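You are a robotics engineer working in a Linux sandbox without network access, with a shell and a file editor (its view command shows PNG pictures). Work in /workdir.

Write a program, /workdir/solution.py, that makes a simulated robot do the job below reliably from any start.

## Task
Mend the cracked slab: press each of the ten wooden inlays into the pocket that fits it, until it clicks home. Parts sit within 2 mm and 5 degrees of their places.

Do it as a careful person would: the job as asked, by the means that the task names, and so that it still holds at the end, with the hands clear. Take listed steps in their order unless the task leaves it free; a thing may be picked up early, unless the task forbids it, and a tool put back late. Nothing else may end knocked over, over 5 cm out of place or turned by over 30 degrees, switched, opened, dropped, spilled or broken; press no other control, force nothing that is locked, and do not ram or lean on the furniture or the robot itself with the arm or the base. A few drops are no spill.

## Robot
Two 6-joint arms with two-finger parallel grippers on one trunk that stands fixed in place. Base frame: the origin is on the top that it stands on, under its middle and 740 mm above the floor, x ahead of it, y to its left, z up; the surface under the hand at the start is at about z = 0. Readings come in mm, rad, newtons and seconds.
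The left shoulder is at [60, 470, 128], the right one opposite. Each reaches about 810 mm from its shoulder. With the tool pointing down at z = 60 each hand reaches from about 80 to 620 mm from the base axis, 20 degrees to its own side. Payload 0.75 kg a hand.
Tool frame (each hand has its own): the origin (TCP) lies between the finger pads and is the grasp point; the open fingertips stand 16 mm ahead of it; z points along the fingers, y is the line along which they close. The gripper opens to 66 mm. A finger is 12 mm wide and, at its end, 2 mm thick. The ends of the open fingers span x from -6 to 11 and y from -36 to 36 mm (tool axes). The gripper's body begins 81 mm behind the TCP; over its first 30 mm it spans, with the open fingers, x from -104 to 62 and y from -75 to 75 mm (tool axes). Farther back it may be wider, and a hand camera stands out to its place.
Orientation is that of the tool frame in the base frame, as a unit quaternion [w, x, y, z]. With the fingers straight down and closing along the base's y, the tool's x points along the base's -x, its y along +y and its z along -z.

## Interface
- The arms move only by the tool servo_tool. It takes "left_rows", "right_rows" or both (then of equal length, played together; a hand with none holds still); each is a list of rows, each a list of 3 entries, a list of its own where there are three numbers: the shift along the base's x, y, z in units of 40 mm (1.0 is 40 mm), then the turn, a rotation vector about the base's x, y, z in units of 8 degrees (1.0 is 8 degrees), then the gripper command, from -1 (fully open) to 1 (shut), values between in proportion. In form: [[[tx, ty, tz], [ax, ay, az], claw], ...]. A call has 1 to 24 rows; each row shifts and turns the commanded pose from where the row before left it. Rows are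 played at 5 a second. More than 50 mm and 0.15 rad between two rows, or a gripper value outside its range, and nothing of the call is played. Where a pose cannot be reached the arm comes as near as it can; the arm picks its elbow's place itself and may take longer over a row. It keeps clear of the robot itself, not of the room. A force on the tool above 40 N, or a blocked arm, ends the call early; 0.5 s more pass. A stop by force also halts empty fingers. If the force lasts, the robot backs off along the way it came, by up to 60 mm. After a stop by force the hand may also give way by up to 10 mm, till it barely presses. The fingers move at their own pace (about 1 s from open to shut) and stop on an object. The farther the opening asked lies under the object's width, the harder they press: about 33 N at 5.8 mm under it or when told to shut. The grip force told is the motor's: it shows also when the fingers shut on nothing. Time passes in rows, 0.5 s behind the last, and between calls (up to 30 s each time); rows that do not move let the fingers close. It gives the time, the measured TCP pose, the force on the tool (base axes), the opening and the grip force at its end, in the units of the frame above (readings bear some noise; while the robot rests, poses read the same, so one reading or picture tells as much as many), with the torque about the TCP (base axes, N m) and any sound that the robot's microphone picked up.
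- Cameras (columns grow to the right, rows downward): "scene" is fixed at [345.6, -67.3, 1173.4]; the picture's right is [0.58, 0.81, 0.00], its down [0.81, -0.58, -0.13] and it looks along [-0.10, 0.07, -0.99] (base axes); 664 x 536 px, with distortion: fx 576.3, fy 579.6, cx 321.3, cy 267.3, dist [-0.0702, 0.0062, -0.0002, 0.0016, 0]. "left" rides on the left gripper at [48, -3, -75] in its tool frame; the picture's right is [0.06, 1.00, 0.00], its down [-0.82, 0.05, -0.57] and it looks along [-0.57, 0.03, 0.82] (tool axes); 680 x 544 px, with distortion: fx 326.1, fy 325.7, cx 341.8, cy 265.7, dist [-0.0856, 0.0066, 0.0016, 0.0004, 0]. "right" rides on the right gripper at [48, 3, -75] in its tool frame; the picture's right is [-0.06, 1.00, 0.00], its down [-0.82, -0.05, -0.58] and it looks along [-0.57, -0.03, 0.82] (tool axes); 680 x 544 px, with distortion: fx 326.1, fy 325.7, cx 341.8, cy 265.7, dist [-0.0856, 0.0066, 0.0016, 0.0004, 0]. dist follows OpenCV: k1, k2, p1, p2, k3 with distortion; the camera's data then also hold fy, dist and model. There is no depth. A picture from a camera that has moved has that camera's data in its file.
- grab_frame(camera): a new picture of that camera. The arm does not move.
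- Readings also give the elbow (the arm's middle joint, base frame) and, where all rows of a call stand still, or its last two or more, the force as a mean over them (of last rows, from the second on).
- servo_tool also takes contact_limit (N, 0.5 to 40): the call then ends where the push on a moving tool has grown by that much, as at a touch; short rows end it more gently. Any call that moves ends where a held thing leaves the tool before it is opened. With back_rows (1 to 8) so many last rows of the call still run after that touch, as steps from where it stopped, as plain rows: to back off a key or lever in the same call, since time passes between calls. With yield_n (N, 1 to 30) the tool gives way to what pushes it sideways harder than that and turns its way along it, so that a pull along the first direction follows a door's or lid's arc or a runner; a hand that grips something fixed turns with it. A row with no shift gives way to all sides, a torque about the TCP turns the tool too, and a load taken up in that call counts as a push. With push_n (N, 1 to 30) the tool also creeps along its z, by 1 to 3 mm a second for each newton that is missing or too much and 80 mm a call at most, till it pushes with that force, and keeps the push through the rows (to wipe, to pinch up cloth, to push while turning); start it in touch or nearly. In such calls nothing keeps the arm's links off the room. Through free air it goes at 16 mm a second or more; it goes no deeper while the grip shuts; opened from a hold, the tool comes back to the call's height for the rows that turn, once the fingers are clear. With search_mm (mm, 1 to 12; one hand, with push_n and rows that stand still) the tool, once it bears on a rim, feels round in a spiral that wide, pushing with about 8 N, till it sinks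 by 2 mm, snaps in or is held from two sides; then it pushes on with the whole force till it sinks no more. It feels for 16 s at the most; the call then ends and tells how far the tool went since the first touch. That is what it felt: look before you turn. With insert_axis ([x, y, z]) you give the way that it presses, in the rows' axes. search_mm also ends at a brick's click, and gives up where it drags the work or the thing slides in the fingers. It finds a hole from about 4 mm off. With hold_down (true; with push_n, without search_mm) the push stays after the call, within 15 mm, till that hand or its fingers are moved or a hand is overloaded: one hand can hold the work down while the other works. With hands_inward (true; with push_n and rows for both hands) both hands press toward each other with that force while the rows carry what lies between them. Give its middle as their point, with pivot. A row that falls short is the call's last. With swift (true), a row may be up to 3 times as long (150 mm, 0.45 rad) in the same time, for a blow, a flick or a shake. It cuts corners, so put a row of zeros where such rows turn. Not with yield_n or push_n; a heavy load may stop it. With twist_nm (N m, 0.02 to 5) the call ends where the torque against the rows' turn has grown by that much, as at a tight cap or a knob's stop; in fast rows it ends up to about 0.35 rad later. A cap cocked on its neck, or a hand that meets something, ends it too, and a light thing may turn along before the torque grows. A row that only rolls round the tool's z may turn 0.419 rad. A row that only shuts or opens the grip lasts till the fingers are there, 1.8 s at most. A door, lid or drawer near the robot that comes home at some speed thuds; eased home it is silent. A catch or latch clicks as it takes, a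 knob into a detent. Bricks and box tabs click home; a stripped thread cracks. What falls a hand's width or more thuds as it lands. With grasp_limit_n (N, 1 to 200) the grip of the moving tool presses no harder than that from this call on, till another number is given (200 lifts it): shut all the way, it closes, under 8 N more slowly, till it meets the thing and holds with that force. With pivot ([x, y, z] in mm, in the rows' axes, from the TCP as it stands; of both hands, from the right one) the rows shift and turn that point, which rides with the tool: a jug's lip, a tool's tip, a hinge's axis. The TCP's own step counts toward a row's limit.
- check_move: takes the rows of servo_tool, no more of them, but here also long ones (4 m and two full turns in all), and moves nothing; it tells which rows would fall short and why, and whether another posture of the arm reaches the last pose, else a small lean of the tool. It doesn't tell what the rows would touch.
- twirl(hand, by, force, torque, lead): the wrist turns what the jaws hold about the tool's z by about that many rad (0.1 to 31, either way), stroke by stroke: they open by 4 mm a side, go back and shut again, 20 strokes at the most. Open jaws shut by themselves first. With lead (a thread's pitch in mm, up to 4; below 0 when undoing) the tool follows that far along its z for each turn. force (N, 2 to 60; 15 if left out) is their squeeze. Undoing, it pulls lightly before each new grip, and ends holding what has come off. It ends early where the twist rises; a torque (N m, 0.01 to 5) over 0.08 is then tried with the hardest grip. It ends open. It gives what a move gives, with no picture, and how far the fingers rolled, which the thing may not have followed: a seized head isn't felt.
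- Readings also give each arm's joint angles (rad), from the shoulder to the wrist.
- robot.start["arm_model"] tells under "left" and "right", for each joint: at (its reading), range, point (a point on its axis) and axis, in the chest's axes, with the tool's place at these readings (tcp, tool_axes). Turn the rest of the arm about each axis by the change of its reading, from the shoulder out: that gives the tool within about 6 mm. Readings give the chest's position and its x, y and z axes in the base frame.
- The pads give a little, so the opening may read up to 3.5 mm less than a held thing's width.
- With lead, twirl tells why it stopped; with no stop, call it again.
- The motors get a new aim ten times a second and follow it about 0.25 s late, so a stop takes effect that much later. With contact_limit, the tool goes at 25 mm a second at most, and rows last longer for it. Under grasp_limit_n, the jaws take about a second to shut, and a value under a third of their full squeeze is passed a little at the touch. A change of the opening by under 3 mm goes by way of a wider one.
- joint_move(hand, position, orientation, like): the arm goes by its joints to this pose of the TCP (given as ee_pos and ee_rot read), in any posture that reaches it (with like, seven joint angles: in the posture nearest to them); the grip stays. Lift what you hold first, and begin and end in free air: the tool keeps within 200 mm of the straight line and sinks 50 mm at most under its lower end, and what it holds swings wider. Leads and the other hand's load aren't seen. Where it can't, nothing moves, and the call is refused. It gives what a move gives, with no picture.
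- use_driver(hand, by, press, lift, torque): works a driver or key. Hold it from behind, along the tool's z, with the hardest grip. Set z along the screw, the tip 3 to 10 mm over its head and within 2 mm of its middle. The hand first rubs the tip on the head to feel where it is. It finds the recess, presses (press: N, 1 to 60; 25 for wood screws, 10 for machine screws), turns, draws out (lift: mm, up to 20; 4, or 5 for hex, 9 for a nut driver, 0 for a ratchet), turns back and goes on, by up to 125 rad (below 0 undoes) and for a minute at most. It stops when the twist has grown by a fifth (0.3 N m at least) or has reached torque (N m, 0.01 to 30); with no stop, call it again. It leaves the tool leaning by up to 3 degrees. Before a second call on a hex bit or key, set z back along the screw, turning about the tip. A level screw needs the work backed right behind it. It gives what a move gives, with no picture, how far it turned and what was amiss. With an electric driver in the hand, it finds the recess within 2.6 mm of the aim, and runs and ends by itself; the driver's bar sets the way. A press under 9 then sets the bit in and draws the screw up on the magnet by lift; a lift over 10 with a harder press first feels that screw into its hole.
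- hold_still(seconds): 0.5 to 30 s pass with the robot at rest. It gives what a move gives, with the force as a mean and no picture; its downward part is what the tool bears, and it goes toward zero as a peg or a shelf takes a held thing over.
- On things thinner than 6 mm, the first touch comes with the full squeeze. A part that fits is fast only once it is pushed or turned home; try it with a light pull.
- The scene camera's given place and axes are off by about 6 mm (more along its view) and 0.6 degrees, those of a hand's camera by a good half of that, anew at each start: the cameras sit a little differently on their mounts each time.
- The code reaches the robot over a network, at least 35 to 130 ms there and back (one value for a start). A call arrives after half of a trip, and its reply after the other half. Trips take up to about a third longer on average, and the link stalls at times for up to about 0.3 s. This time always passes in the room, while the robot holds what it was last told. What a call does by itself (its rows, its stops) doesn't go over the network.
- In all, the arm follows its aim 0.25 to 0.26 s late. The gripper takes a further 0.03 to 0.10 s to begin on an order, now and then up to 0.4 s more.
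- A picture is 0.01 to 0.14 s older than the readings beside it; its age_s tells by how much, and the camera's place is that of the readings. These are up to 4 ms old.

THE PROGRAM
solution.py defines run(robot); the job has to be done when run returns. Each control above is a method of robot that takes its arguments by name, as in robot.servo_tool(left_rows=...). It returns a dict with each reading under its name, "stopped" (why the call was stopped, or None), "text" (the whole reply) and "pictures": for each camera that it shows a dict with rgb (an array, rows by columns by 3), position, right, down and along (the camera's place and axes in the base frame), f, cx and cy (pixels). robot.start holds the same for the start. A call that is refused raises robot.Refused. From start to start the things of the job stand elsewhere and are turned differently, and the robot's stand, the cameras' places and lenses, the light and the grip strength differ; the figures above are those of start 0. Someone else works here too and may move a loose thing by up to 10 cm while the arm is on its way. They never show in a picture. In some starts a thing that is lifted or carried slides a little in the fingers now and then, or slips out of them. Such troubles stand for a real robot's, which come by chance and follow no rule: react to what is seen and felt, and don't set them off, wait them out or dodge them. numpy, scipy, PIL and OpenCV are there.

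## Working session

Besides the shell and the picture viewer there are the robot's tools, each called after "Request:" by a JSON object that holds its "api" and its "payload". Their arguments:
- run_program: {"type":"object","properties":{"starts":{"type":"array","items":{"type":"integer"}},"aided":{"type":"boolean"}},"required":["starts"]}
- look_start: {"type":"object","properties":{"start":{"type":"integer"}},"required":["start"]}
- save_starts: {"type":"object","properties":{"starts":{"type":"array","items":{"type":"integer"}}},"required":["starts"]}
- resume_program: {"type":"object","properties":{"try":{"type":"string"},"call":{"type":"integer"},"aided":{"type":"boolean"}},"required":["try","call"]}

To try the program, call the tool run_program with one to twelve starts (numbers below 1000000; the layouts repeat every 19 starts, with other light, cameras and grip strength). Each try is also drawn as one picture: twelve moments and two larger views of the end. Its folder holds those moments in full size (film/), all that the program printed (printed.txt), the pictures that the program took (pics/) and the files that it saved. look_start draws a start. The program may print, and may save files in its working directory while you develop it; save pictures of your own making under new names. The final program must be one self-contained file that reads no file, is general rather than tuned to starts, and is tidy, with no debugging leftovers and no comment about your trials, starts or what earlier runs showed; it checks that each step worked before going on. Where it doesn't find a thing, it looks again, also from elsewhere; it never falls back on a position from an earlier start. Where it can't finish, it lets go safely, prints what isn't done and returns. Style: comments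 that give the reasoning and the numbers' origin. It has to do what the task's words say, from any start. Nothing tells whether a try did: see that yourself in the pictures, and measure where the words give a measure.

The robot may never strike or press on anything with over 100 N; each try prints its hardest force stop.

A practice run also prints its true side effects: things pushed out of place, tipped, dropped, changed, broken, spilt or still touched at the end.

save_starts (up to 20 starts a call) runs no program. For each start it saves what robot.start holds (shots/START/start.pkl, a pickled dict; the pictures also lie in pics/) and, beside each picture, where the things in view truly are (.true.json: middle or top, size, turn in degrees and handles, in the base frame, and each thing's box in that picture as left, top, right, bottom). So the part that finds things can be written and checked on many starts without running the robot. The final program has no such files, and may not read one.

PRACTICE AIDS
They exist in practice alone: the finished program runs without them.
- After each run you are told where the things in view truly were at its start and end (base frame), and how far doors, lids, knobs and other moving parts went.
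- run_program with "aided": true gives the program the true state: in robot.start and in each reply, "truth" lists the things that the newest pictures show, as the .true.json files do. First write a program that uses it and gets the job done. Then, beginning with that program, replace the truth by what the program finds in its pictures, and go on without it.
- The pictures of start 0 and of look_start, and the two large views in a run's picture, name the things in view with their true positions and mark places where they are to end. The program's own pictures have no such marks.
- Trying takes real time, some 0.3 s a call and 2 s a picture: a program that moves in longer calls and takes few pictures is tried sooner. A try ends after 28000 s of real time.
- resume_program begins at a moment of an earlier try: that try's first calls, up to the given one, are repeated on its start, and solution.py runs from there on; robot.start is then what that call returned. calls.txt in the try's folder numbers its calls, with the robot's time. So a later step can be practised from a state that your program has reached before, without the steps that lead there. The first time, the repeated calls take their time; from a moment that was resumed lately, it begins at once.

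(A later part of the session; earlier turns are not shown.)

```bash
cd /workdir && sed -n 520,811p vis.py
```

```text
        self.solids = [self.corners] if kind.round else [self.corners[side * self.corners[:, 0] >= 0]
                                                         for side in (-1, 1)]
        self.walls = [walls_of(solid) for solid in self.solids]

    def seen_from(self, eye, mix=GREENER, creases=True):
        sight = eye - self.edges.at
        facing = np.einsum("nfk,nk->nf", self.faces, sight) > 0
        border = facing[:, 0] != facing[:, 1]
        # Where a side shows below the top, the chamfer between them is one broad step.
        crease = facing.all(1) & self.is_shoulder & creases
        edges = Edges(self.edges.at + crease[:, None] * 0.3 * (np.array([0, 0, 1]) - self.faces[:, 0]),
                      self.edges.along, self.edges.across,
                      np.where(border[:, None], mix, ANY_CHANGE), np.where(border, 0.35, 1.2))
        # One wing may hide the other.
        return edges.pick((border | crease) & (self.kind.round | ~hides(self.walls, edges.at, eye, -0.35)))

    def cover(self, view, T, margin=0):
        return view.cover([apply(T, solid) for solid in self.solids], margin)

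    def distance(self, points):
        """Roughly how far points, in the inlay's frame, lie outside it."""
        kind = self.kind
        x, y = np.abs(points[..., 0]), np.abs(points[..., 1])
        beside = (np.hypot(x, y) - kind.width / 2 if kind.round else
                  np.maximum(x - kind.length / 2, y - kind.waist / 2 - x * (kind.width - kind.waist) / kind.length))
        return np.maximum(beside, np.abs(points[..., 2] - INLAY_HEIGHT / 2) - INLAY_HEIGHT / 2)


SHAPES = {kind: Shape(kind) for kind in KINDS}


def fit_inlay(view, kind, prior, cov, guesses=None, mix=GREENER, reach=8, fingers=None):
    """Fit an inlay near the prior pose (camera frame), from the best of some guesses.

    A held inlay shows in front of the fingers too, so these are then given as solids.
    """
    def edges_at(T):
        edges = SHAPES[kind].seen_from(inv(T)[:3, 3], mix)
        return edges if fingers is None else edges.pick(~hides(fingers, apply(T, edges.at), np.zeros(3), 1.2))

    blocked = None if fingers is None else np.zeros_like(view.blocked)
    starts = [prior]
    if guesses is not None:
        starts = best_guesses(view, edges_at(prior).pick(slice(None, None, 2)), guesses, 2.5, 3, blocked)
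    return max((fit_edges(view, edges_at, T, prior, cov, reach, blocked) for T in starts), key=lambda fit: fit.count)


def fit_proud(view, kind, prior, cov, guesses):
    """Fit an inlay that stands in its pocket, by the edges that lie above the slab in any case."""
    def edges_at(T):
        edges = SHAPES[kind].seen_from(inv(T)[:3, 3], ANY_CHANGE)
        return edges.pick(edges.at[:, 2] > POCKET_DEPTH + 1)

    starts = best_guesses(view, edges_at(prior), guesses, 2, 3)
    return max((fit_edges(view, edges_at, T, prior, cov, 4) for T in starts), key=lambda fit: fit.count)


def find_fallen(view, kind, xy, half, relief, explained):
    """Find an inlay in any attitude, on any ground, within so many mm of a place.

    relief gives the height of the ground under points, and the mask 'explained' covers
    the edges of known things. Each guess is lowered till it rests on the ground; the
    best ones are varied and tried again.
    """
    _, edges, faces = prism(kind, [(-0.4, 0.4), (-0.4, INLAY_HEIGHT - 0.4)], 6.0)
    keep = np.arange(len(faces)) % (3 if kind.round else 1) == 0
    edges, faces = edges.pick(keep).moved(inv(MIDDLE)), faces[keep]
    edges.mix = 0 * edges.mix
    is_corner = (faces[:, 0] * faces[:, 1]).sum(1) < 0.5

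    def weigh(poses):
        eyes = -np.einsum("nji,nj->ni", poses[:, :3, :3], poses[:, :3, 3])
        facing = np.einsum("pfk,npk->npf", faces, eyes[:, None] - edges.at) > 0
        return (facing[..., 0] != facing[..., 1]) + 0.5 * (facing.all(2) & is_corner)

    def best(poses, blur, keep):
        for part in np.array_split(poses, len(poses) // 3000 + 1):
            points = placed(part, edges.at)
            part[:, 2, 3] += (relief(points) - points[..., 2]).max(1)
        return view.camera @ best_guesses(view, edges, inv(view.camera) @ poses, blur, keep, explained, weigh)

    ticks, yaws = steps(half, 3), np.arange(0, 180, 600 / max(kind.length, 40))
    attitudes = [((0, 0, 0), (0,) if kind.round else yaws), ((np.pi / 2, 0, 0), yaws)]
    attitudes += [] if kind.round else [((0, np.pi / 2, 0), np.arange(0, 180, 20))]
    poses = np.concatenate([best(poses_round(xy[0] + ticks, xy[1] + ticks, yaw=yaws) @ pose(turn=turn), 3.5, 40)
                            for turn, yaws in attitudes])
    random = np.random.default_rng(0)
    for mm, degrees, blur, keep in ((3, 16, 3.5, 80), (2, 8, 2.5, 40), (1, 4, 2, 8)):
        varied = np.repeat(poses, 9000 // len(poses), 0)
        turns = random.normal(0, degrees * DEG, (len(varied), 3)) * random.integers(0, 2, (len(varied), 3))
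        varied[:, :3, :3] = varied[:, :3, :3] @ Rotation.from_rotvec(turns).as_matrix()
        varied[:, :2, 3] += random.normal(0, mm, (len(varied), 2))
        poses = best(np.concatenate([poses, varied]), blur, keep)
    return max((refit_fallen(view, kind, T @ inv(MIDDLE), 3, 8) for T in poses), key=lambda fit: fit.count)


def refit_fallen(view, kind, T, mm, degrees):
    """Fit an inlay near a pose in the base frame, whatever its attitude and its background."""
    prior = inv(view.camera) @ T
    if inv(prior)[2, 3] < INLAY_HEIGHT / 2:
        prior = prior @ FLIP
    cov = carried(MIDDLE) @ spread(mm, degrees) @ carried(MIDDLE).T
    guesses = poses_round(steps(mm, 1), steps(mm, 1)) @ prior
    return fit_inlay(view, kind, prior, cov, guesses, ANY_CHANGE, 4)


# ---------------------------------------------------------------------------
# Finding the slab and the loose inlays
# ---------------------------------------------------------------------------
WOOD = 0.14


def seat(kind):
    """An inlay's pose in the slab's frame once it is home."""
    return pose((*kind.pocket, -POCKET_DEPTH))


def level(T, z):
    """The pose laid flat at this height."""
    return pose((*T[:2, 3], z), (0, 0, np.arctan2(T[1, 0] - T[0, 1], T[0, 0] + T[1, 1])))


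def beyond_slab(xy):
    """Roughly how far points (in the slab's frame) lie outside its outline."""
    x, y = xy[..., 0], xy[..., 1]
    low, high = (np.interp(y, np.linspace(-220, 220, len(knots)), knots) for _, knots in BAND_BORDERS)
    return np.maximum(np.maximum(low - x, x - high) - BAND_WIDTH, np.abs(y) - SLAB_HALF_LENGTH)


@lru_cache(maxsize=1)
def height_map(filled):
    """Heights above the table, at every mm from -250 to 250 in the slab's frame."""
    grid = lifted(np.indices((501, 501)).reshape(2, -1).T - 250, INLAY_HEIGHT / 2)
    heights = np.where(beyond_slab(grid) < 0, SLAB_TOP, 0)
    for kind in KINDS:
        inside = SHAPES[kind].distance(grid - (*kind.pocket, 0)) < 1
        heights[inside] += INLAY_HEIGHT * (kind in filled) - POCKET_DEPTH
    return heights.reshape(501, 501)


def edges_on_slab(eye, seated):
    """The slab's own lines and those of the inlays in it, as far as an eye sees them."""
    edges = slab_edges(eye, seated)
    for kind in seated:
        edges = edges.pick(~hides(SHAPES[kind].walls, edges.at - seat(kind)[:3, 3], eye - seat(kind)[:3, 3], 1.5))
    for kind in seated:    # they stand proud, and have some play
        proud = SHAPES[kind].seen_from(eye - seat(kind)[:3, 3], ANY_CHANGE, creases=False).moved(seat(kind))
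        proud.blur = proud.blur * 2.5
        edges = Edges.join([edges, proud.pick(proud.at[:, 2] > 1).pick(slice(None, None, 2))])
    return edges


def fit_slab(view, slab, seated, cov, guesses=None, reach=9):
    """Fit the slab near a pose in the base frame; cov is that of the camera's own pose."""
    prior = inv(view.camera) @ slab
    edges = edges_on_slab(inv(prior)[:3, 3], seated)
    starts = [prior]
    if guesses is not None:
        starts = best_guesses(view, edges.pick(slice(None, None, 4)), guesses, 3, 4)
    cov = carried(inv(prior)) @ cov @ carried(inv(prior)).T
    return max((fit_edges(view, lambda _: edges, T, prior, cov, reach) for T in starts),
               key=lambda fit: fit.count)


def locate_slab(view, seated):
    """Find the slab anywhere on the table, as an oblong of wood with no wood round it."""
    step, half, middle = 5.0, 750, np.array([350.0, 0])
    table, wood = view.colours
    evidence = view.plan(np.float32(wood > WOOD) - table, middle, SLAB_TOP, half, step)
    ticks = np.arange(-280, 281, step)
    grid = lifted(np.dstack(np.meshgrid(ticks, ticks, indexing="ij")).reshape(-1, 2), 0)
    matches = []
    for yaw in np.arange(0, 180, 3) * DEG:
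        outside = beyond_slab(apply(pose(turn=(0, 0, -yaw)), grid)).reshape(len(ticks), -1)
        template = np.float32(outside < 0) - 2 * np.float32((outside > 10) & (outside < 40))
        _, score, _, corner = cv2.minMaxLoc(cv2.matchTemplate(evidence, template, cv2.TM_CCORR))
        matches.append((score, yaw, *(middle - half - ticks[0] + step * np.array(corner[::-1]))))
    _, yaw, x, y = max(matches)
    fits = []
    for slab in (pose((x, y, SLAB_TOP), (0, 0, yaw + half_turn)) for half_turn in (0, np.pi)):
        guesses = [inv(view.camera) @ slab @ pose((dx, dy, 0), (0, 0, turn * DEG))
                   for dx, dy in itertools.product(range(-12, 13, 3), repeat=2) for turn in (-3, -1.5, 0, 1.5, 3)]
        fits.append(fit_slab(view, slab, seated, spread(12, (0.5, 0.5, 3)), guesses, 6))
    return max(fits, key=lambda fit: fit.count)


@dataclass(eq=False)
class Piece:
    """An inlay as last seen."""
    kind: Kind
    T: np.ndarray
    sharp: bool = True    # seen whole and from near, so that its kind is sure

    @property
    def middle(self):
        return (self.T @ MIDDLE)[:3, 3]

    @property
    def flat(self):
        return self.T[2, 2] > np.cos(6 * DEG)

    @property
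    def plain(self):
        """Flat on the table, as the inlays are laid out."""
        return self.flat and self.T[2, 3] < 9

    def distance(self, points):
        return SHAPES[self.kind].distance(apply(inv(self.T), points))


def match_outline(view, evidence, middle, kinds):
    """The inlay and pose whose outline best covers the wood in a plan of the picture.

    The evidence is 1 on wood, -1 off it and 0 where the view is blocked.
    """
    eye, half, size = view.camera[:3, 3], len(evidence) // 2, 60

    def trial(kind, yaw):
        T = pose((*middle[:2], 0), (0, 0, yaw))
        template = np.zeros((2 * size + 1,) * 2, np.uint8)
        for solid in SHAPES[kind].solids:
            sight = apply(T, solid) - eye
            flat = eye + sight * (middle[2] - eye[2]) / sight[:, 2:] - middle + size
            hull = cv2.convexHull(np.rint(flat[:, 1::-1] * 16).astype(np.int32))
            cv2.fillConvexPoly(template, hull, 255, cv2.LINE_AA, 4)
        template = np.clip(template / np.float32(127.5) - 1, 0, 1)    # the fill spills half a pixel
        _, score, _, (column, row) = cv2.minMaxLoc(cv2.matchTemplate(evidence, template, cv2.TM_CCORR))
        shown = (np.abs(evidence[row:, column:][:2 * size + 1, :2 * size + 1]) > 0)
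        whole = (template * shown).sum() / template.sum()
        # A slight cost for size prefers the smallest inlay that explains a half-hidden blob.
        return (score - 0.03 * template.sum(), kind, yaw, whole,
                pose((row + size - half, column + size - half, 0)) @ T)

    def best(trials):
        return max(trials, key=lambda t: t[0])

    coarse = [best(trial(kind, yaw) for yaw in np.arange(0, 1 if kind.round else 180, 12) * DEG) for kind in kinds]
    score, kind, _, whole, T = best(trial(kind, yaw + turn * DEG)
                                    for _, kind, yaw, _, _ in sorted(coarse, key=lambda t: -t[0])[:3]
                                    for turn in (-6, -3, 0, 3, 6))
    return kind, T, score / np.maximum(evidence, 0).sum(), whole


def find_pieces(view, slab, borders, kinds):
    """The loose inlays that a picture shows on the table."""
    table, wood = view.colours
    ground = view.ground(INLAY_HEIGHT / 2)
    hidden = (view.blocked > 0) | (ground < borders[0] + 15).any(2) | (ground > borders[1] - 15).any(2)
    for z in (0, SLAB_TOP / 2, SLAB_TOP):
        hidden |= beyond_slab((view.ground(z) - slab[:2, 3]) @ slab[:2, :2]) < 5
    count, labels = cv2.connectedComponents(np.uint8((wood > WOOD) & ~hidden))
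    pieces = []
    for label in np.flatnonzero(np.bincount(labels.ravel()) > 15)[1:]:
        blob = labels == label
        middle = np.r_[ground[blob].mean(0), INLAY_HEIGHT / 2]
        near = cv2.dilate(np.uint8(blob), np.ones((5, 5))) > 0
        ring = (cv2.dilate(np.uint8(blob), np.ones((13, 13))) > 0) & ~near
        if table[ring].mean() < 0.25 or np.ptp(ground[blob], axis=0).max() > 150:
            continue    # not on the table, or too large
        # Half-way between the table's colour and the inlay's lies its true border.
        share = np.clip((wood / np.percentile(wood[blob], 60) - 0.45) * 4, -1, 1)
        evidence = view.plan(np.where(hidden, 0, np.where(near, share, -1)), middle, middle[2], 85)
        if cv2.erode(np.uint8(evidence > 0), np.ones((5, 5))).sum() < 25:
            continue    # a speck, or a sliver of the slab
        kind, T, likeness, whole = match_outline(view, evidence, middle, kinds)
        near_by = np.linalg.norm(middle - view.camera[:3, 3]) < 330
        pieces.append(Piece(kind, T, near_by and whole > 0.9 and likeness > 0.75))
    return pieces


def find_strays(view, slab, known):
    """Middles of the patches of wood, on the slab or against it, that no known inlay explains.

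    With the slab's dark heartwood as white balance, twice the red less the blue is
    1.6 or more on all four woods of the inlays, and stays under 1.3 on the slab.
    """
    beyond = [beyond_slab((view.ground(z) - slab[:2, 3]) @ slab[:2, :2]) for z in (0, SLAB_TOP / 2, SLAB_TOP)]
    pixel = (view.camera[2, 3] - SLAB_TOP) / view.focal[0]    # mm
    free = view.blocked == 0
    for piece in known:
        free &= SHAPES[piece.kind].cover(view, inv(view.camera) @ piece.T, int(2.5 / pixel) + 1) == 0
    heart = free & (beyond[2] < -2 * BAND_WIDTH - 3)    # within the bark and the sapwood
    odd = free & (view.colours[1] > WOOD) & (np.min(beyond, 0) > 4) & (np.min(beyond, 0) < 45)
    if heart.any():
        smooth = cv2.GaussianBlur(view.rgb, (0, 0), 1 / pixel) + 4
        odd |= heart & ((smooth / np.median(smooth[heart], 0)) @ (2, 0, -1) > 1.4)
    odd = cv2.morphologyEx(np.uint8(odd), cv2.MORPH_OPEN, np.ones((int(3 / pixel) + 1,) * 2))
    view.odd = odd  # dev
    count, labels = cv2.connectedComponents(cv2.dilate(odd, np.ones((int(20 / pixel),) * 2)))
    blobs = sorted(((labels == label) & (odd > 0) for label in range(1, count)), key=lambda blob: -blob.sum())
    on_slab, on_table = view.ground(SLAB_TOP + INLAY_HEIGHT / 2), view.ground(INLAY_HEIGHT / 2)
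    return [(on_slab if heart[blob].any() else on_table)[blob].mean(0) for blob in blobs if blob.sum() * pixel ** 2 > 30]
```

```bash
cd /workdir && cat arm.py
```

```text
from vis import *
from devlog import say, checkpoint, record

# ---------------------------------------------------------------------------
# One arm: its kinematics, the error of its readings, and its moves
# ---------------------------------------------------------------------------
JOINTS = [0, 1, 3, 4, 5, 6]    # the third entry of the readings is no joint
OPEN = 66.0
DOWN = pose(turn=(0, np.pi, 0))    # fingers down, closing along y
# How far a joint's aim may stray before friction lets it follow, from slow sweeps.
SLIDING = np.array([4.5, 9, 5, 1, 1, 3]) / 1000
STICKING = np.array([7, 13, 10, 6, 6, 8]) / 1000
JITTER = 0.001     # a joint that is moved at all stops about this far off
WRIST = np.array([0, 0, -200.0])    # where the last three axes meet, in the tool's frame
FULL_REACH = 590.0    # of the wrist: links of 306 and 300 mm, the elbow 25 degrees short of straight


class Trouble(Exception):
    """A step did not go as planned; the main loop takes stock and goes on."""


def pose_from(position, quaternion):
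    w, x, y, z = quaternion
    return pose(position, Rotation.from_quat([x, y, z, w]).as_rotvec())


def shifted(T, shift):
    return pose(shift) @ T


def backed(tool, distance):
    """The tool drawn back along its fingers."""
    return tool @ pose((0, 0, -distance))


def between(A, B, share):
    """The pose that far on the straight way from A to B."""
    T = pose(turn=share * turn_of(B @ inv(A))) @ A
    T[:3, 3] = A[:3, 3] + share * (B[:3, 3] - A[:3, 3])
    return T


def gap(A, B):
    """Shift and turn, in the base's axes, that take pose B to pose A."""
    return np.r_[A[:3, 3] - B[:3, 3], turn_of(A @ inv(B))]


class Chain:
    def __init__(self, start, side):
        model = start["arm_model"][side]
        chest = pose(start["chest position"])
        self.at = np.array(model["at"])[JOINTS]
        self.range = np.array(model["range"])[JOINTS]
        self.points = apply(chest, np.array(model["point"])[JOINTS])
        self.axes = unit(np.array(model["axis"], float)[JOINTS])
        self.tool = chest @ pose(model["tcp"], Rotation.from_matrix(np.array(model["tool_axes"]).T).as_rotvec())

    def forward(self, q):
        """The tool's pose at these joint angles, and its Jacobian."""
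        turns = Rotation.from_rotvec(self.axes * (q - self.at)[:, None]).as_matrix()
        T, points, axes = np.eye(4), [], []
        for R, point, axis in zip(turns, self.points, self.axes):
            points.append(apply(T, point))
            axes.append(T[:3, :3] @ axis)
            step = np.eye(4)
            step[:3, :3], step[:3, 3] = R, point - R @ point
            T = T @ step
        T = T @ self.tool
        return T, np.vstack([np.cross(axes, T[:3, 3] - np.array(points)).T, np.array(axes).T])

    def inverse(self, goal, q):
        """Joint angles near q that reach the goal, or None."""
        q = np.array(q, float)
        for _ in range(40):
            T, J = self.forward(q)
            step = np.linalg.solve(J + 1e-9 * np.eye(6), gap(goal, T))
            q += step * min(1, 0.4 / max(np.abs(step).max(), 1e-9))
            if np.abs(step).max() < 1e-5:
                return q
        return None


class Arm:
    # The readings' error: six joint offsets, a shift and turn in the base's axes and
    # a shift and turn in the tool's. This fits the slab's pictures to 0.3 mm, 0.1 degrees.
    ERROR_SPREAD = np.r_[np.array([2, 1, 1, 3.5, 2, 3]) * DEG, [15, 15, 6], [0.7 * DEG] * 3, [1.5] * 3, [0.5 * DEG] * 3]

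    def __init__(self, robot, side):
        self.robot, self.side = robot, side
        self.sign = 1 if side == "left" else -1
        self.chain = Chain(robot.start, side)
        self.take(robot.start)
        self.aim = self.read
        self.lead = np.zeros(6)    # how far each joint's aim is ahead of the joint
        self.grip = OPEN
        self.nominal_mount = inv(self.read) @ View(robot.start["pictures"][side]).told
        self.mount = self.nominal_mount
        self.error = np.zeros(18)
        self.sightings = []
        self.held = None           # the inlay in the fingers, with its pose in the tool's frame
        self.sounds = ""

    def take(self, reply):
        side = self.side
        self.reply = reply
        self.read = pose_from(reply[side + "_ee_pos"], reply[side + "_ee_rot"])
        # The pose is told more finely than the joint angles are.
        q = np.array(reply[side + "_joint angles"])[JOINTS]
        T, J = self.chain.forward(q)
        self.q = q + np.clip(np.linalg.lstsq(J, gap(self.read, T), rcond=None)[0], -0.005, 0.005)
        self.opening = reply[side + "_gripper_width"]
        self.force = np.array(reply[side + "_wrist_force"])

    # -- where the tool truly is

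    def corrected(self, read, q, error=None):
        e = self.error if error is None else error
        T = self.chain.forward(q + e[:6])[0] @ inv(self.chain.forward(q)[0]) @ read @ pose(e[12:15], e[15:])
        T[:3, :3] = pose(turn=e[9:12])[:3, :3] @ T[:3, :3]
        return shifted(T, e[6:9])

    @property
    def tool(self):
        return self.corrected(self.read, self.q)

    def learn(self, sighting, tool):
        """Refit the readings' error with one more true pose of the tool."""
        self.sightings.append((*sighting, tool))
        noise = np.r_[[0.4] * 3, [0.12 * DEG] * 3]

        def misses(e):
            return np.concatenate([gap(self.corrected(read, q, e), seen) / noise
                                   for read, q, seen in self.sightings])

        e = self.error
        for _ in range(3):
            r = misses(e)
            J = np.array([(misses(e + d) - r) * 1e3 for d in np.diag(self.ERROR_SPREAD) * 1e-3]).T
            weight = np.repeat(1 / (1 + (r.reshape(-1, 6) ** 2).mean(1) / 9), 6)
            step = np.linalg.solve(J.T @ (J * weight[:, None]) + np.eye(18),
                                   -J.T @ (weight * r) - e / self.ERROR_SPREAD)
            e = e + step * self.ERROR_SPREAD
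        self.error = e

    @property
    def shoulder(self):
        return self.chain.points[1] + self.error[6:9]

    def joints_for(self, tool):
        """Joint readings at which the tool truly has this pose; None if there are no good ones."""
        e = self.error
        T = shifted(tool, -e[6:9])
        T[:3, :3] = pose(turn=-e[9:12])[:3, :3] @ T[:3, :3]
        T = T @ inv(pose(e[12:15], e[15:]))
        out = apply(T, WRIST) - self.chain.points[1]
        seed = np.array([-self.sign * np.arctan2(out[1], out[0]), 0.3, 1.6, 0, 1.2, 0])
        seeded, J = self.chain.forward(seed)
        seed[5] = turn_of(T @ inv(seeded)) @ J[3:, 5]
        q = self.chain.inverse(T, seed)
        if q is None:
            return None
        q = q - e[:6]
        q[5] = (q[5] + np.pi) % (2 * np.pi) - np.pi
        # Clear of the joints' stops, of a straight elbow and of a straight wrist.
        inside = (q > self.chain.range[:, 0] + 0.08) & (q < self.chain.range[:, 1] - 0.08)
        return q if inside.all() and q[2] > 0.5 and q[4] > 0.3 and abs(q[3]) < 1.5 else None

    def within_reach(self, tool):
        """The pose, drawn level towards the shoulder as far as need be."""
        out = apply(tool, WRIST) - self.shoulder
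        excess = np.linalg.norm(out[:2]) - np.sqrt(FULL_REACH ** 2 - out[2] ** 2)
        return shifted(tool, np.r_[-max(excess, 0) * unit(out[:2]), 0])

    def way(self, tools):
        """Joint angles along the way through these poses; None if there is no such way.

        The first and last joints turn evenly and the rest goes straight, so that
        long ways bend round the shoulder and the wrist never winds past its stop.
        """
        knots = [self.q]
        for tool in tools:
            start, goal = knots[-1], self.joints_for(tool)
            if goal is None:
                return None
            spin = (goal - start) * (1, 0, 0, 0, 0, 1)
            A, B = self.chain.forward(start)[0], self.chain.forward(goal - spin)[0]
            n = int(np.linalg.norm(gap(A, B)[:3]) / 30 + np.abs(goal - start).max() / 0.15) + 1
            q = start
            for s in np.arange(1, n + 1) / n:
                q = self.chain.inverse(between(A, B, s), q)
                if q is None:
                    return None
                knots.append(q + s * spin)
        return np.array(knots)

    # -- moves

    def play(self, aims, grip=None, **options):
        """Send the aim through these poses (in the readings' frame), a row each."""
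        if grip is not None:
            self.grip = grip
        claw = float(np.clip(1 - 2 * self.grip / OPEN, -1, 1))
        rows = []
        for aim in aims:
            step, self.aim = gap(aim, self.aim), aim
            # A row may be 50 mm and 0.15 rad long.
            parts = int(max(np.linalg.norm(step[:3]) / 49, np.linalg.norm(step[3:]) / 0.147)) + 1
            rows += [[(step[:3] / parts / 40).tolist(), (step[3:] / parts / (8 * DEG)).tolist(), claw]] * parts
        for first in range(0, len(rows), 24):
            self.take(self.robot.servo_tool(**{self.side + "_rows": rows[first:first + 24]}, **options))
            self.sounds += "".join(line for line in self.reply["text"].splitlines() if line.startswith("heard"))
            if self.reply["stopped"]:
                raise Trouble(self.reply["stopped"])

    def drive(self, joints, grip=None, **options):
        """Move the aims through these joint angles.

        Sag and earlier stops leave the robot's aim unknown by some millimetres, so each
        move starts afresh from the readings and from the lead that friction allows.
        """
        before, last = self.q, self.q + self.lead
        self.aim = self.chain.forward(last)[0]
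        self.play([self.chain.forward(q)[0] for q in joints], grip, **options)
        for q in joints:
            self.lead, last = np.clip(self.lead + q - last, -SLIDING, SLIDING), q
        self.lead = np.where(np.abs(self.q - before) > 3 * STICKING, self.lead,
                             np.clip(last - self.q, -STICKING, STICKING))

    def follow(self, knots, grip=None, speed=35.0):
        """Move along a way at so many mm a row, with each aim leading its joint."""
        poses = [self.chain.forward(q)[0] for q in knots]
        steps = np.array([gap(B, A) for A, B in zip(poses, poses[1:])])
        rows = np.r_[0, np.cumsum(np.maximum(np.linalg.norm(steps[:, :3], axis=1) / speed,
                                             np.linalg.norm(steps[:, 3:], axis=1) / 0.11) + 1e-6)]
        ticks = np.linspace(0, rows[-1], int(rows[-1]) + 2)
        path = np.array([np.interp(ticks, rows, column) for column in knots.T]).T
        aims, lead = [], self.lead
        for last, q in zip(path, path[1:]):
            lead = np.where(np.abs(q - last) > 0.001, np.sign(q - last) * SLIDING, lead)
            aims.append(q + lead)
        self.drive(aims + aims[-1:], grip)

    def go(self, tool, grip=None, speed=30.0):
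        knots = self.way([tool])
        if knots is None:
            raise Trouble("out of reach")
        self.follow(knots, grip, speed)

    def stay(self, rows, grip=None, **options):
        self.play([self.aim] * rows, grip, **options)

    def nudge(self, miss, tolerance):
        """Take up a small miss of the tool (base axes) with as few joints as will do."""
        J = self.chain.forward(self.q)[1] / tolerance[:, None]
        miss = miss / tolerance
        best = None
        for moving in itertools.product((False, True), repeat=6):
            moving = np.array(moving)
            step = np.zeros(6)
            # Each step comes out about a third wrong, so large ones that cancel are no use.
            A, doubt = J[:, moving], (J[:, moving] ** 2).sum(0)
            step[moving] = np.linalg.solve(A.T @ A + np.diag(0.06 * doubt), A.T @ miss)
            cost = (((miss - J @ step) ** 2).sum() + doubt @ (JITTER ** 2 + 0.06 * step[moving] ** 2)
                    + 0.3 * moving.sum())
            if best is None or cost < best[0]:
                best = cost, step
        step = best[1]
        way = np.sign(step)
        lead = np.where(way == 0, 0.6 * self.lead, way * np.maximum(way * self.lead, 0.8 * SLIDING) + 0.6 * step)
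        self.drive([self.q + lead] * 2)

    def settle(self, tool, tolerance, tries=8):
        for i in range(tries):
            miss = gap(tool, self.tool)
            if (np.abs(miss) < tolerance).all():
                say('      settled',i,np.round(miss/np.r_[1,1,1,DEG,DEG,DEG],1))
                return True
            self.nudge(miss, tolerance)
        say('      unsettled',np.round(gap(tool, self.tool)/np.r_[1,1,1,DEG,DEG,DEG],1))
        return False

    def withdraw(self, tool):
        """Leave the work. After pressing, the robot's aim lies deep, so one move may fall short."""
        tool = self.within_reach(tool)
        for _ in range(3):
            self.go(tool, speed=12)
            if self.tool[2, 3] > tool[2, 3] - 6:
                return

    def press(self, forces):
        """Press straight down, harder each time, till something clicks; then ease off."""
        down = [0, 0, -1]
        for force in forces:
            if not self.clicked:
                self.stay(6, push_n=force, insert_axis=down)
                say('      push', force, self.tool[:3, 3], self.force, self.sounds)
        self.stay(3, push_n=2, insert_axis=down)
        say('      ease', self.tool[:3, 3], self.force, self.sounds)

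    @property
    def clicked(self):
        return "snap" in self.sounds or "click" in self.sounds

    def look(self):
        view = View(self.robot.grab_frame(camera=self.side)["pictures"][self.side])
        view.blocked = view.cover([apply(inv(self.mount), s) for s in finger_solids(self.opening)], 5)
        view.sighting = (view.told @ inv(self.nominal_mount), self.q)
        view.camera = self.corrected(*view.sighting) @ self.mount
        return view
```

```bash
cd /workdir && cat plan.py
```

```text
from arm import *

# ---------------------------------------------------------------------------
# What is known of the table, and where the hand fits
# ---------------------------------------------------------------------------
PROUD = INLAY_HEIGHT - POCKET_DEPTH
GRIP_DEPTH = 7.5      # of the fingertips below the inlay's top; 10 mm stay above the slab
HEADROOM = 18         # the arm may sag 6 mm below its way


def lattice(*spans):
    """Points at most 25 mm apart that fill a box."""
    return np.array(list(itertools.product(*(np.linspace(a, b, int((b - a) / 25) + 2) for a, b in spans))))


# The hand in the tool's frame: rail, motor, camera and wrist, as the pictures show them.
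BODY = np.concatenate([lattice((-35, 35), (-74, 74), (-105, -81)), lattice((-110, -40), (-30, 30), (-150, -81)),
                       lattice((41, 65), (-24, 24), (-110, -70)), lattice((-36, 36), (-36, 36), (-210, -140))])


def finger_points(opening):
    rings = [(16, -2, 8, 2.4), (8, -5, 9.5, 5.7), (0, -8, 11, 9), (-12, -12, 13.5, 14),
             (-24, -17, 16, 19), (-42, -24, 22, 42), (-72, -32, 31, 44)]    # z, from x, to x, thickness
    return np.array([(x, side * (opening / 2 + y), z) for z, x0, x1, thickness in rings
                     for x in (x0, x1) for y in (0, thickness) for side in (-1, 1)])


def inlay_points(kind):
    return lattice((-kind.length / 2, kind.length / 2), (-kind.width / 2, kind.width / 2), (0, INLAY_HEIGHT))


def symmetries(kind):
    """The turns that leave an inlay's shape as it is."""
    return poses_round(yaw=range(0, 360, 15 if kind.round else 180))


class Room:
    def __init__(self, arms):
        self.arms = arms
        self.slab = None
        self.borders = None    # the table's least and greatest x and y
        self.loose = []
        self.started = []      # kinds in their pockets that have not clicked yet
        self.seated = []
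        self.fallen = []       # kinds that may have come to rest any way up

    @property
    def filled(self):
        return self.seated + self.started

    @property
    def missing(self):
        return [kind for kind in KINDS if kind not in self.filled]

    @property
    def lost(self):
        return len(self.missing) > len(self.loose) + sum(arm.held is not None for arm in self.arms)

    @property
    def inlays(self):
        return self.loose + [Piece(kind, self.slab @ seat(kind)) for kind in self.filled]

    @property
    def cruise(self):
        """A height that clears everything; a lost inlay may lie on its side on the others."""
        tops = [apply(piece.T, SHAPES[piece.kind].corners)[:, 2].max() for piece in self.loose]
        return max(tops + [SLAB_TOP + PROUD + 30 * self.lost]) + HEADROOM

    def relief(self, points):
        """Height of the table, the slab, a pocket's floor or a seated inlay under points."""
        cells = np.rint(np.clip(apply(inv(self.slab), points), -250, 250)).astype(int) + 250
        return height_map(tuple(self.filled))[cells[..., 0], cells[..., 1]]

    def fixed_clearance(self, points):
        """Distance of points from the wall at the table's far edge and from the robot's stand."""
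        middle = np.mean([arm.shoulder[:2] for arm in self.arms], axis=0)
        # Uprights as x and y, radius and height: the trunk, its foot, each arm's plate and column.
        uprights = [(middle + (-80, 0), 22, 2000), (middle + (-75, 0), 52, 35)]
        for arm in self.arms:
            uprights += [(arm.shoulder[:2] + (-15, 0), 100, 25), (arm.shoulder[:2], 70, 200)]
        gaps = [np.maximum(np.linalg.norm(points[..., :2] - xy, axis=-1) - radius, points[..., 2] - top)
                for xy, radius, top in uprights]
        return np.min(gaps + [self.borders[1][0] - 10 - points[..., 0]], axis=0)

    def clearance(self, points, inlays, top=SLAB_TOP + PROUD):
        """Distance of points from the fixed things, from the slab up to that top, and from these inlays."""
        slab = np.maximum(beyond_slab(apply(inv(self.slab), points)), points[..., 2] - top)
        return np.min([self.fixed_clearance(points), slab] + [piece.distance(points) for piece in inlays], axis=0)

    def strain(self, arm, tools):
        """Cost of the stretch: the straighter the arm, the more it sags."""
        reach = np.linalg.norm(placed(tools, WRIST[None])[:, 0] - arm.shoulder, axis=1)
        return np.where(reach > FULL_REACH, np.inf, (np.maximum(reach - 530, 0) / 28) ** 2)

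    def effort(self, arm, tools, opening=None, skip=None):
        """Cost of tool poses for stretch and crowding; infinite where they won't do."""
        cost = self.strain(arm, tools)
        near = np.isfinite(cost)
        if near.any():
            body = placed(tools[near], BODY)
            room = np.minimum(self.clearance(body, self.loose), body[..., 2]).min(1)
            cost[near] += np.where(room < 8, np.inf, (np.maximum(38 - room, 0) / 10) ** 2)
            if opening is not None:
                fingers = placed(tools[near], finger_points(opening))
                others = [piece for piece in self.inlays if piece is not skip]
                room = np.minimum(self.clearance(fingers, others, SLAB_TOP), fingers[..., 2]).min(1)
                cost[near] += np.where(room < -3, np.inf, (np.maximum(10 - room, 0) / 3) ** 2)
        return cost

    def obstructed(self, piece):
        """Whether another inlay lies on or next to this one's pocket."""
        points = apply(self.slab @ pose((*piece.kind.pocket, 0)), inlay_points(piece.kind))
        return any(other.distance(points).min() < 20 for other in self.loose if other is not piece and not other.plain)

    def note(self, view, found, tolerance):
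        """Bring the list of loose inlays up to date with what a picture shows."""
        table = view.colours[0]
        found, kept = list(found), []
        for old in self.loose:
            new = min(found, key=lambda piece: np.linalg.norm(piece.middle - old.middle), default=None)
            distance = np.inf if new is None else np.linalg.norm(new.middle - old.middle)
            pixels = view.pixels(old.middle + lifted(old.kind.outline()[:, ::-1] * 0.2, 0))
            if distance < 25:
                found.remove(new)
                kept.append(old if not old.plain or old.sharp and not new.sharp and distance < tolerance else new)
            elif not (view.shows(pixels).all() and table[tuple(pixels.astype(int).T[::-1])].all()):
                kept.append(old)    # hidden, but not seen to be gone
        self.loose = kept + found


# ---------------------------------------------------------------------------
# Choosing a grasp, a way into the pocket, or a place to hand the inlay over
# ---------------------------------------------------------------------------
MOST_LEAN = 20      # degrees, for pressing in; the fingertips' corners then still clear the slab


@dataclass
class Grasp:
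    cost: float
    arm: Arm
    piece: Piece
    tool: np.ndarray      # the tool's pose in the inlay's frame, before the fingers shut
    held: np.ndarray      # the inlay's pose in the tool's frame, after it
    opening: float
    width: float          # of the inlay between the fingers


def grip_pose(lean, roll=0):
    """The tool in an inlay's frame: fingers across the waist, leaning along the length."""
    tip = INLAY_HEIGHT - GRIP_DEPTH + 5 * abs(np.sin(lean * DEG))    # the tip is 10 mm wide
    return pose((0, 0, tip), (roll * DEG, 0, 0)) @ pose(turn=(0, lean * DEG, 0)) @ DOWN @ pose(-TIP)


def cheapest(arm, tools, costs):
    """Index and cost of the best pose that the joints allow."""
    for i in np.argsort(costs)[:40]:
        if np.isfinite(costs[i]) and arm.joints_for(tools[i]) is not None:
            return i, costs[i]
    return None, np.inf


def aversion(tools, shunned):
    """Cost that makes a new attempt differ from those that failed."""
    cost = np.zeros(len(tools))
    for failed in shunned:
        near = np.linalg.norm(tools[:, :3, 3] - failed[:3, 3], axis=1) < 40
        cost += 6 * near * np.exp(-((tools[:, :3, :3] - failed[:3, :3]) ** 2).sum((1, 2)) / 0.15)
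    return cost


def plan_seating(room, arm, kind, held, shunned=()):
    """The best way round for a held inlay in its pocket: its pose on the slab's top, and the cost."""
    places = pose((*kind.pocket, 0)) @ symmetries(kind)
    tools = room.slab @ places @ inv(held)
    costs = room.effort(arm, tools) + room.strain(arm, pose((0, 0, 25)) @ tools) / 4
    i, cost = cheapest(arm, tools, costs + aversion(tools, shunned))
    return (None if i is None else places[i]), cost


def seating_cost(room, arm, kind):
    """What it costs this arm to seat an inlay that it has grasped well."""
    return min(plan_seating(room, arm, kind, inv(grip_pose(lean)))[1] + (lean / 12) ** 2 for lean in (0, -14, 14))


def relay_cost(room, kind):
    """What it costs to set an inlay down and let the better placed arm seat it."""
    return 9 + min(min(seating_cost(room, arm, kind) for arm in room.arms), 100)


def plan_grasp(room, arm, piece, shunned=()):
    """The arm's best grasp across the waist, counting what must follow; None if there is none.

    Beyond the plain reach the tool leans outward. The jaws then also come in askew,
    and turn the inlay into line as they shut.
    """
    kind, best = piece.kind, None
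    relay, width = relay_cost(room, kind), kind.waist or kind.width
    plain = [(lean, 0, 0) for lean in (0, -7, 7, -14, 14, -MOST_LEAN, MOST_LEAN)]
    steep = [(lean, 0, 0) for lean in (-28, 28, -35, 35)]
    askew = [] if kind.round else [(lean, roll, skew) for lean in (0, -20, 20, -28, 28, -35, 35)
                                   for roll in (0, -12, 12) for skew in (0, -18, 18, -35, 35) if roll or skew]
    for lean, roll, skew in plain + steep + askew:
        cost = (lean / 12) ** 2 + (roll / 5) ** 2 + (skew / 12) ** 2
        if best is not None and cost + relay * ((lean, roll, skew) not in plain) >= best.cost:
            continue
        opening = width + (15 if kind.round else 20) + 0.55 * abs(skew)
        turns = symmetries(kind) @ pose(turn=(0, 0, skew * DEG)) @ grip_pose(lean, roll)
        tools = piece.T @ turns
        tilt = (np.maximum(np.arccos(-tools[:, 2, 2].clip(-1, 1)) - 35 * DEG, 0) / (3 * DEG)) ** 2
        i, effort = cheapest(arm, tools, room.effort(arm, tools, opening, piece) + tilt + aversion(tools, shunned))
        if i is None:
            continue
        held = inv(grip_pose(lean))
        onward = plan_seating(room, arm, kind, held)[1] if (lean, roll, skew) in plain else np.inf
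        cost += effort + min(onward, relay)
        if best is None or cost < best.cost:
            best = Grasp(cost, arm, piece, turns[i], held, opening, width)
    return best


def landing(kind, held):
    """The flattest pose of a held inlay on the table that keeps the hand off the table.

    Also by how many degrees its weight then pulls it over onto its flat face.
    """
    tool = inv(held)
    upright = FLIP if tool[2, 2] > 0 else np.eye(4)
    axis = unit(np.cross((upright @ tool)[:3, 2], (0, 0, -1)))
    for tilt in np.arange(0, 90, 2) * DEG:
        T = pose(turn=axis * tilt) @ upright
        corners = apply(T, SHAPES[kind].corners)
        lowest = corners[:, 2].min()
        if apply(T @ tool, BODY)[:, 2].min() > lowest + 12:
            break
    arms = corners[corners[:, 2] < lowest + 0.5] - (T @ MIDDLE)[:3, 3]
    margin = np.arctan2((arms @ np.cross(axis, (0, 0, 1))).max(), -arms[0, 2]) / DEG
    return shifted(T, (0, 0, -lowest)), margin


def plan_righting(room, arm, piece, shunned=()):
    """The arm's best grasp of an inlay on its side or its end; None if there is none."""
    kind, up, middle = piece.kind, piece.T[2, :3], MIDDLE[:3, 3]
    ex, ey, ez = np.eye(3)
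    # The line along which the fingers close, the width there, and a point on that line.
    if kind.round:
        pinches = [(unit(np.cross(up, ez)), kind.width, middle), (ez, INLAY_HEIGHT, middle)]
    else:
        pinches = [(ez, INLAY_HEIGHT, middle + side * 0.36 * kind.length * ex) for side in (-1, 1)]
        pinches += [(ex, kind.length, middle)] * (kind.length < OPEN - 8)
    grasps = []
    for (line, width, point), side, pitch in itertools.product(pinches, (-1, 1), range(-40, 41, 10)):
        if abs(line @ up) > 0.6:
            continue
        y = side * line
        z = pose(turn=y * pitch * DEG)[:3, :3] @ unit(y * (y @ up) - up)
        tip = point + 3 * z
        if line is ez:    # as near to the top as will hold, to leave room for tipping the hand
            inside = point - np.arange(0, 90, 0.5)[:, None] * z
            tip = inside[SHAPES[kind].distance(inside) < 0][-1] + 8 * z
        tool = pose(tip)
        tool[:3, :3] = np.c_[np.cross(y, z), y, z]
        tool = tool @ pose(-TIP)
        opening, tools = min(width + 13, OPEN), (piece.T @ tool)[None]
        i, cost = cheapest(arm, tools, room.effort(arm, tools, opening, piece) + aversion(tools, shunned))
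        if i is not None:
            cost += 12 + (pitch / 30) ** 2 + 15 * np.exp(-landing(kind, inv(tool))[1] / 12)
            grasps.append(Grasp(cost, arm, piece, tool, inv(tool), opening, width))
    return min(grasps, key=lambda grasp: grasp.cost, default=None)


def plan_set_down(room, arm, kind, held):
    """A free place on the table from which an upright grasp leads into the pocket."""
    spots = lattice((90, 600), (-450, 450))
    spots = spots[room.clearance(lifted(spots, 0), room.loose) > kind.width / 2 + 15]
    places = np.tile(poses_round(yaw=range(0, 360, 20)), (len(spots), 1, 1))
    places[:, :2, 3] = np.repeat(spots, 18, axis=0)
    seating = {other: min(seating_cost(room, other, kind), 100) for other in room.arms}

    def onward(places, cost_of):
        return np.min([cost_of(other, places @ grip_pose(lean)) + (lean / 10) ** 2 + seating[other]
                       for other in room.arms for lean in (0, -14, 14)], axis=0)

    attitude, _ = landing(kind, held)
    tools = places @ attitude @ inv(held)
    # One that is let go on an edge needs room to fall flat.
    wanted = 30 if abs(attitude[2, 2]) > 0.99 else 50
    free = room.clearance(placed(places, inlay_points(kind)), room.loose).min(1)
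    costs = (np.where(free < 10, np.inf, (np.maximum(wanted - free, 0) / 8) ** 2)
             + np.linalg.norm(places[:, :3, 3] - arm.tool[:3, 3], axis=1) / 300)
    rough = costs + room.strain(arm, tools) + onward(places, room.strain)
    for short in np.array_split(np.argsort(rough)[:2000], 8):
        i, _ = cheapest(arm, tools[short], costs[short] + room.effort(arm, tools[short], arm.opening + 8)
                        + onward(places[short], lambda other, grips: room.effort(other, grips, kind.width + 20)))
        if i is not None:
            return places[short][i] @ attitude
    return None


def plan_touch(room, point, shunned=()):
    """The arm, and the pose of its tool, that best bring the fingertips down on a point."""
    turns = np.array([pose(point, (0, 0, yaw * DEG)) @ pose(turn=(0, lean * DEG, 0))
                      for yaw in range(0, 360, 30) for lean in (0, -12, 12, -24, 24)])
    tools = turns @ DOWN @ pose(-TIP)
    costs = (np.arccos(turns[:, 2, 2].clip(-1, 1)) / (12 * DEG)) ** 2 + (1 - turns[:, 0, 0]) / 4 + aversion(tools, shunned)
    plans = [(*cheapest(arm, tools, costs + room.effort(arm, tools)), arm) for arm in room.arms]
    i, _, arm = min(plans, key=lambda plan: plan[1])
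    if i is None:
        raise Trouble("out of reach")
    return arm, tools[i]


def plan_way(room, arm, goal):
    """Joint angles of a way to the goal: straight up, across at a safe height, straight down."""
    points = np.concatenate([finger_points(arm.opening), BODY]
                            + ([apply(arm.held.T, inlay_points(arm.held.kind))] if arm.held else []))
    first, last = arm.tool, goal
    # Half-way round from one lean to another, other parts hang lowest.
    lowest = min((points @ between(first, last, share)[2, :3]).min() for share in (0, 0.25, 0.5, 0.75, 1))

    def raised(tool):
        return arm.within_reach(shifted(tool, (0, 0, max(room.cruise - lowest - tool[2, 3], 0))))

    def drawn_in(tool):
        # Within this patch the hand may turn freely, clear of trunk, shoulder and wall.
        out = tool[:2, 3] - arm.shoulder[:2]
        xy = arm.shoulder[:2] + unit(out) * np.clip(np.linalg.norm(out), 300, 420)
        return arm.within_reach(shifted(tool, np.r_[np.maximum(xy, (230, -np.inf)) - tool[:2, 3], 10]))

    def margin(knots):
        tools = np.array([arm.corrected(arm.chain.forward(q)[0], q) for q in knots])
        return room.fixed_clearance(placed(tools, BODY)).min(1)

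    first, last = raised(first), raised(last)
    ways = [arm.way([first, *via, last, goal]) for via in ([], [drawn_in(first), drawn_in(last)])]
    ways = [knots for knots in ways if knots is not None]
    if not ways:
        raise Trouble("no way there")
    return max(ways, key=lambda knots: min(margin(knots).min(), *(margin(knots[[0, -1]]) - 3), 30))
```

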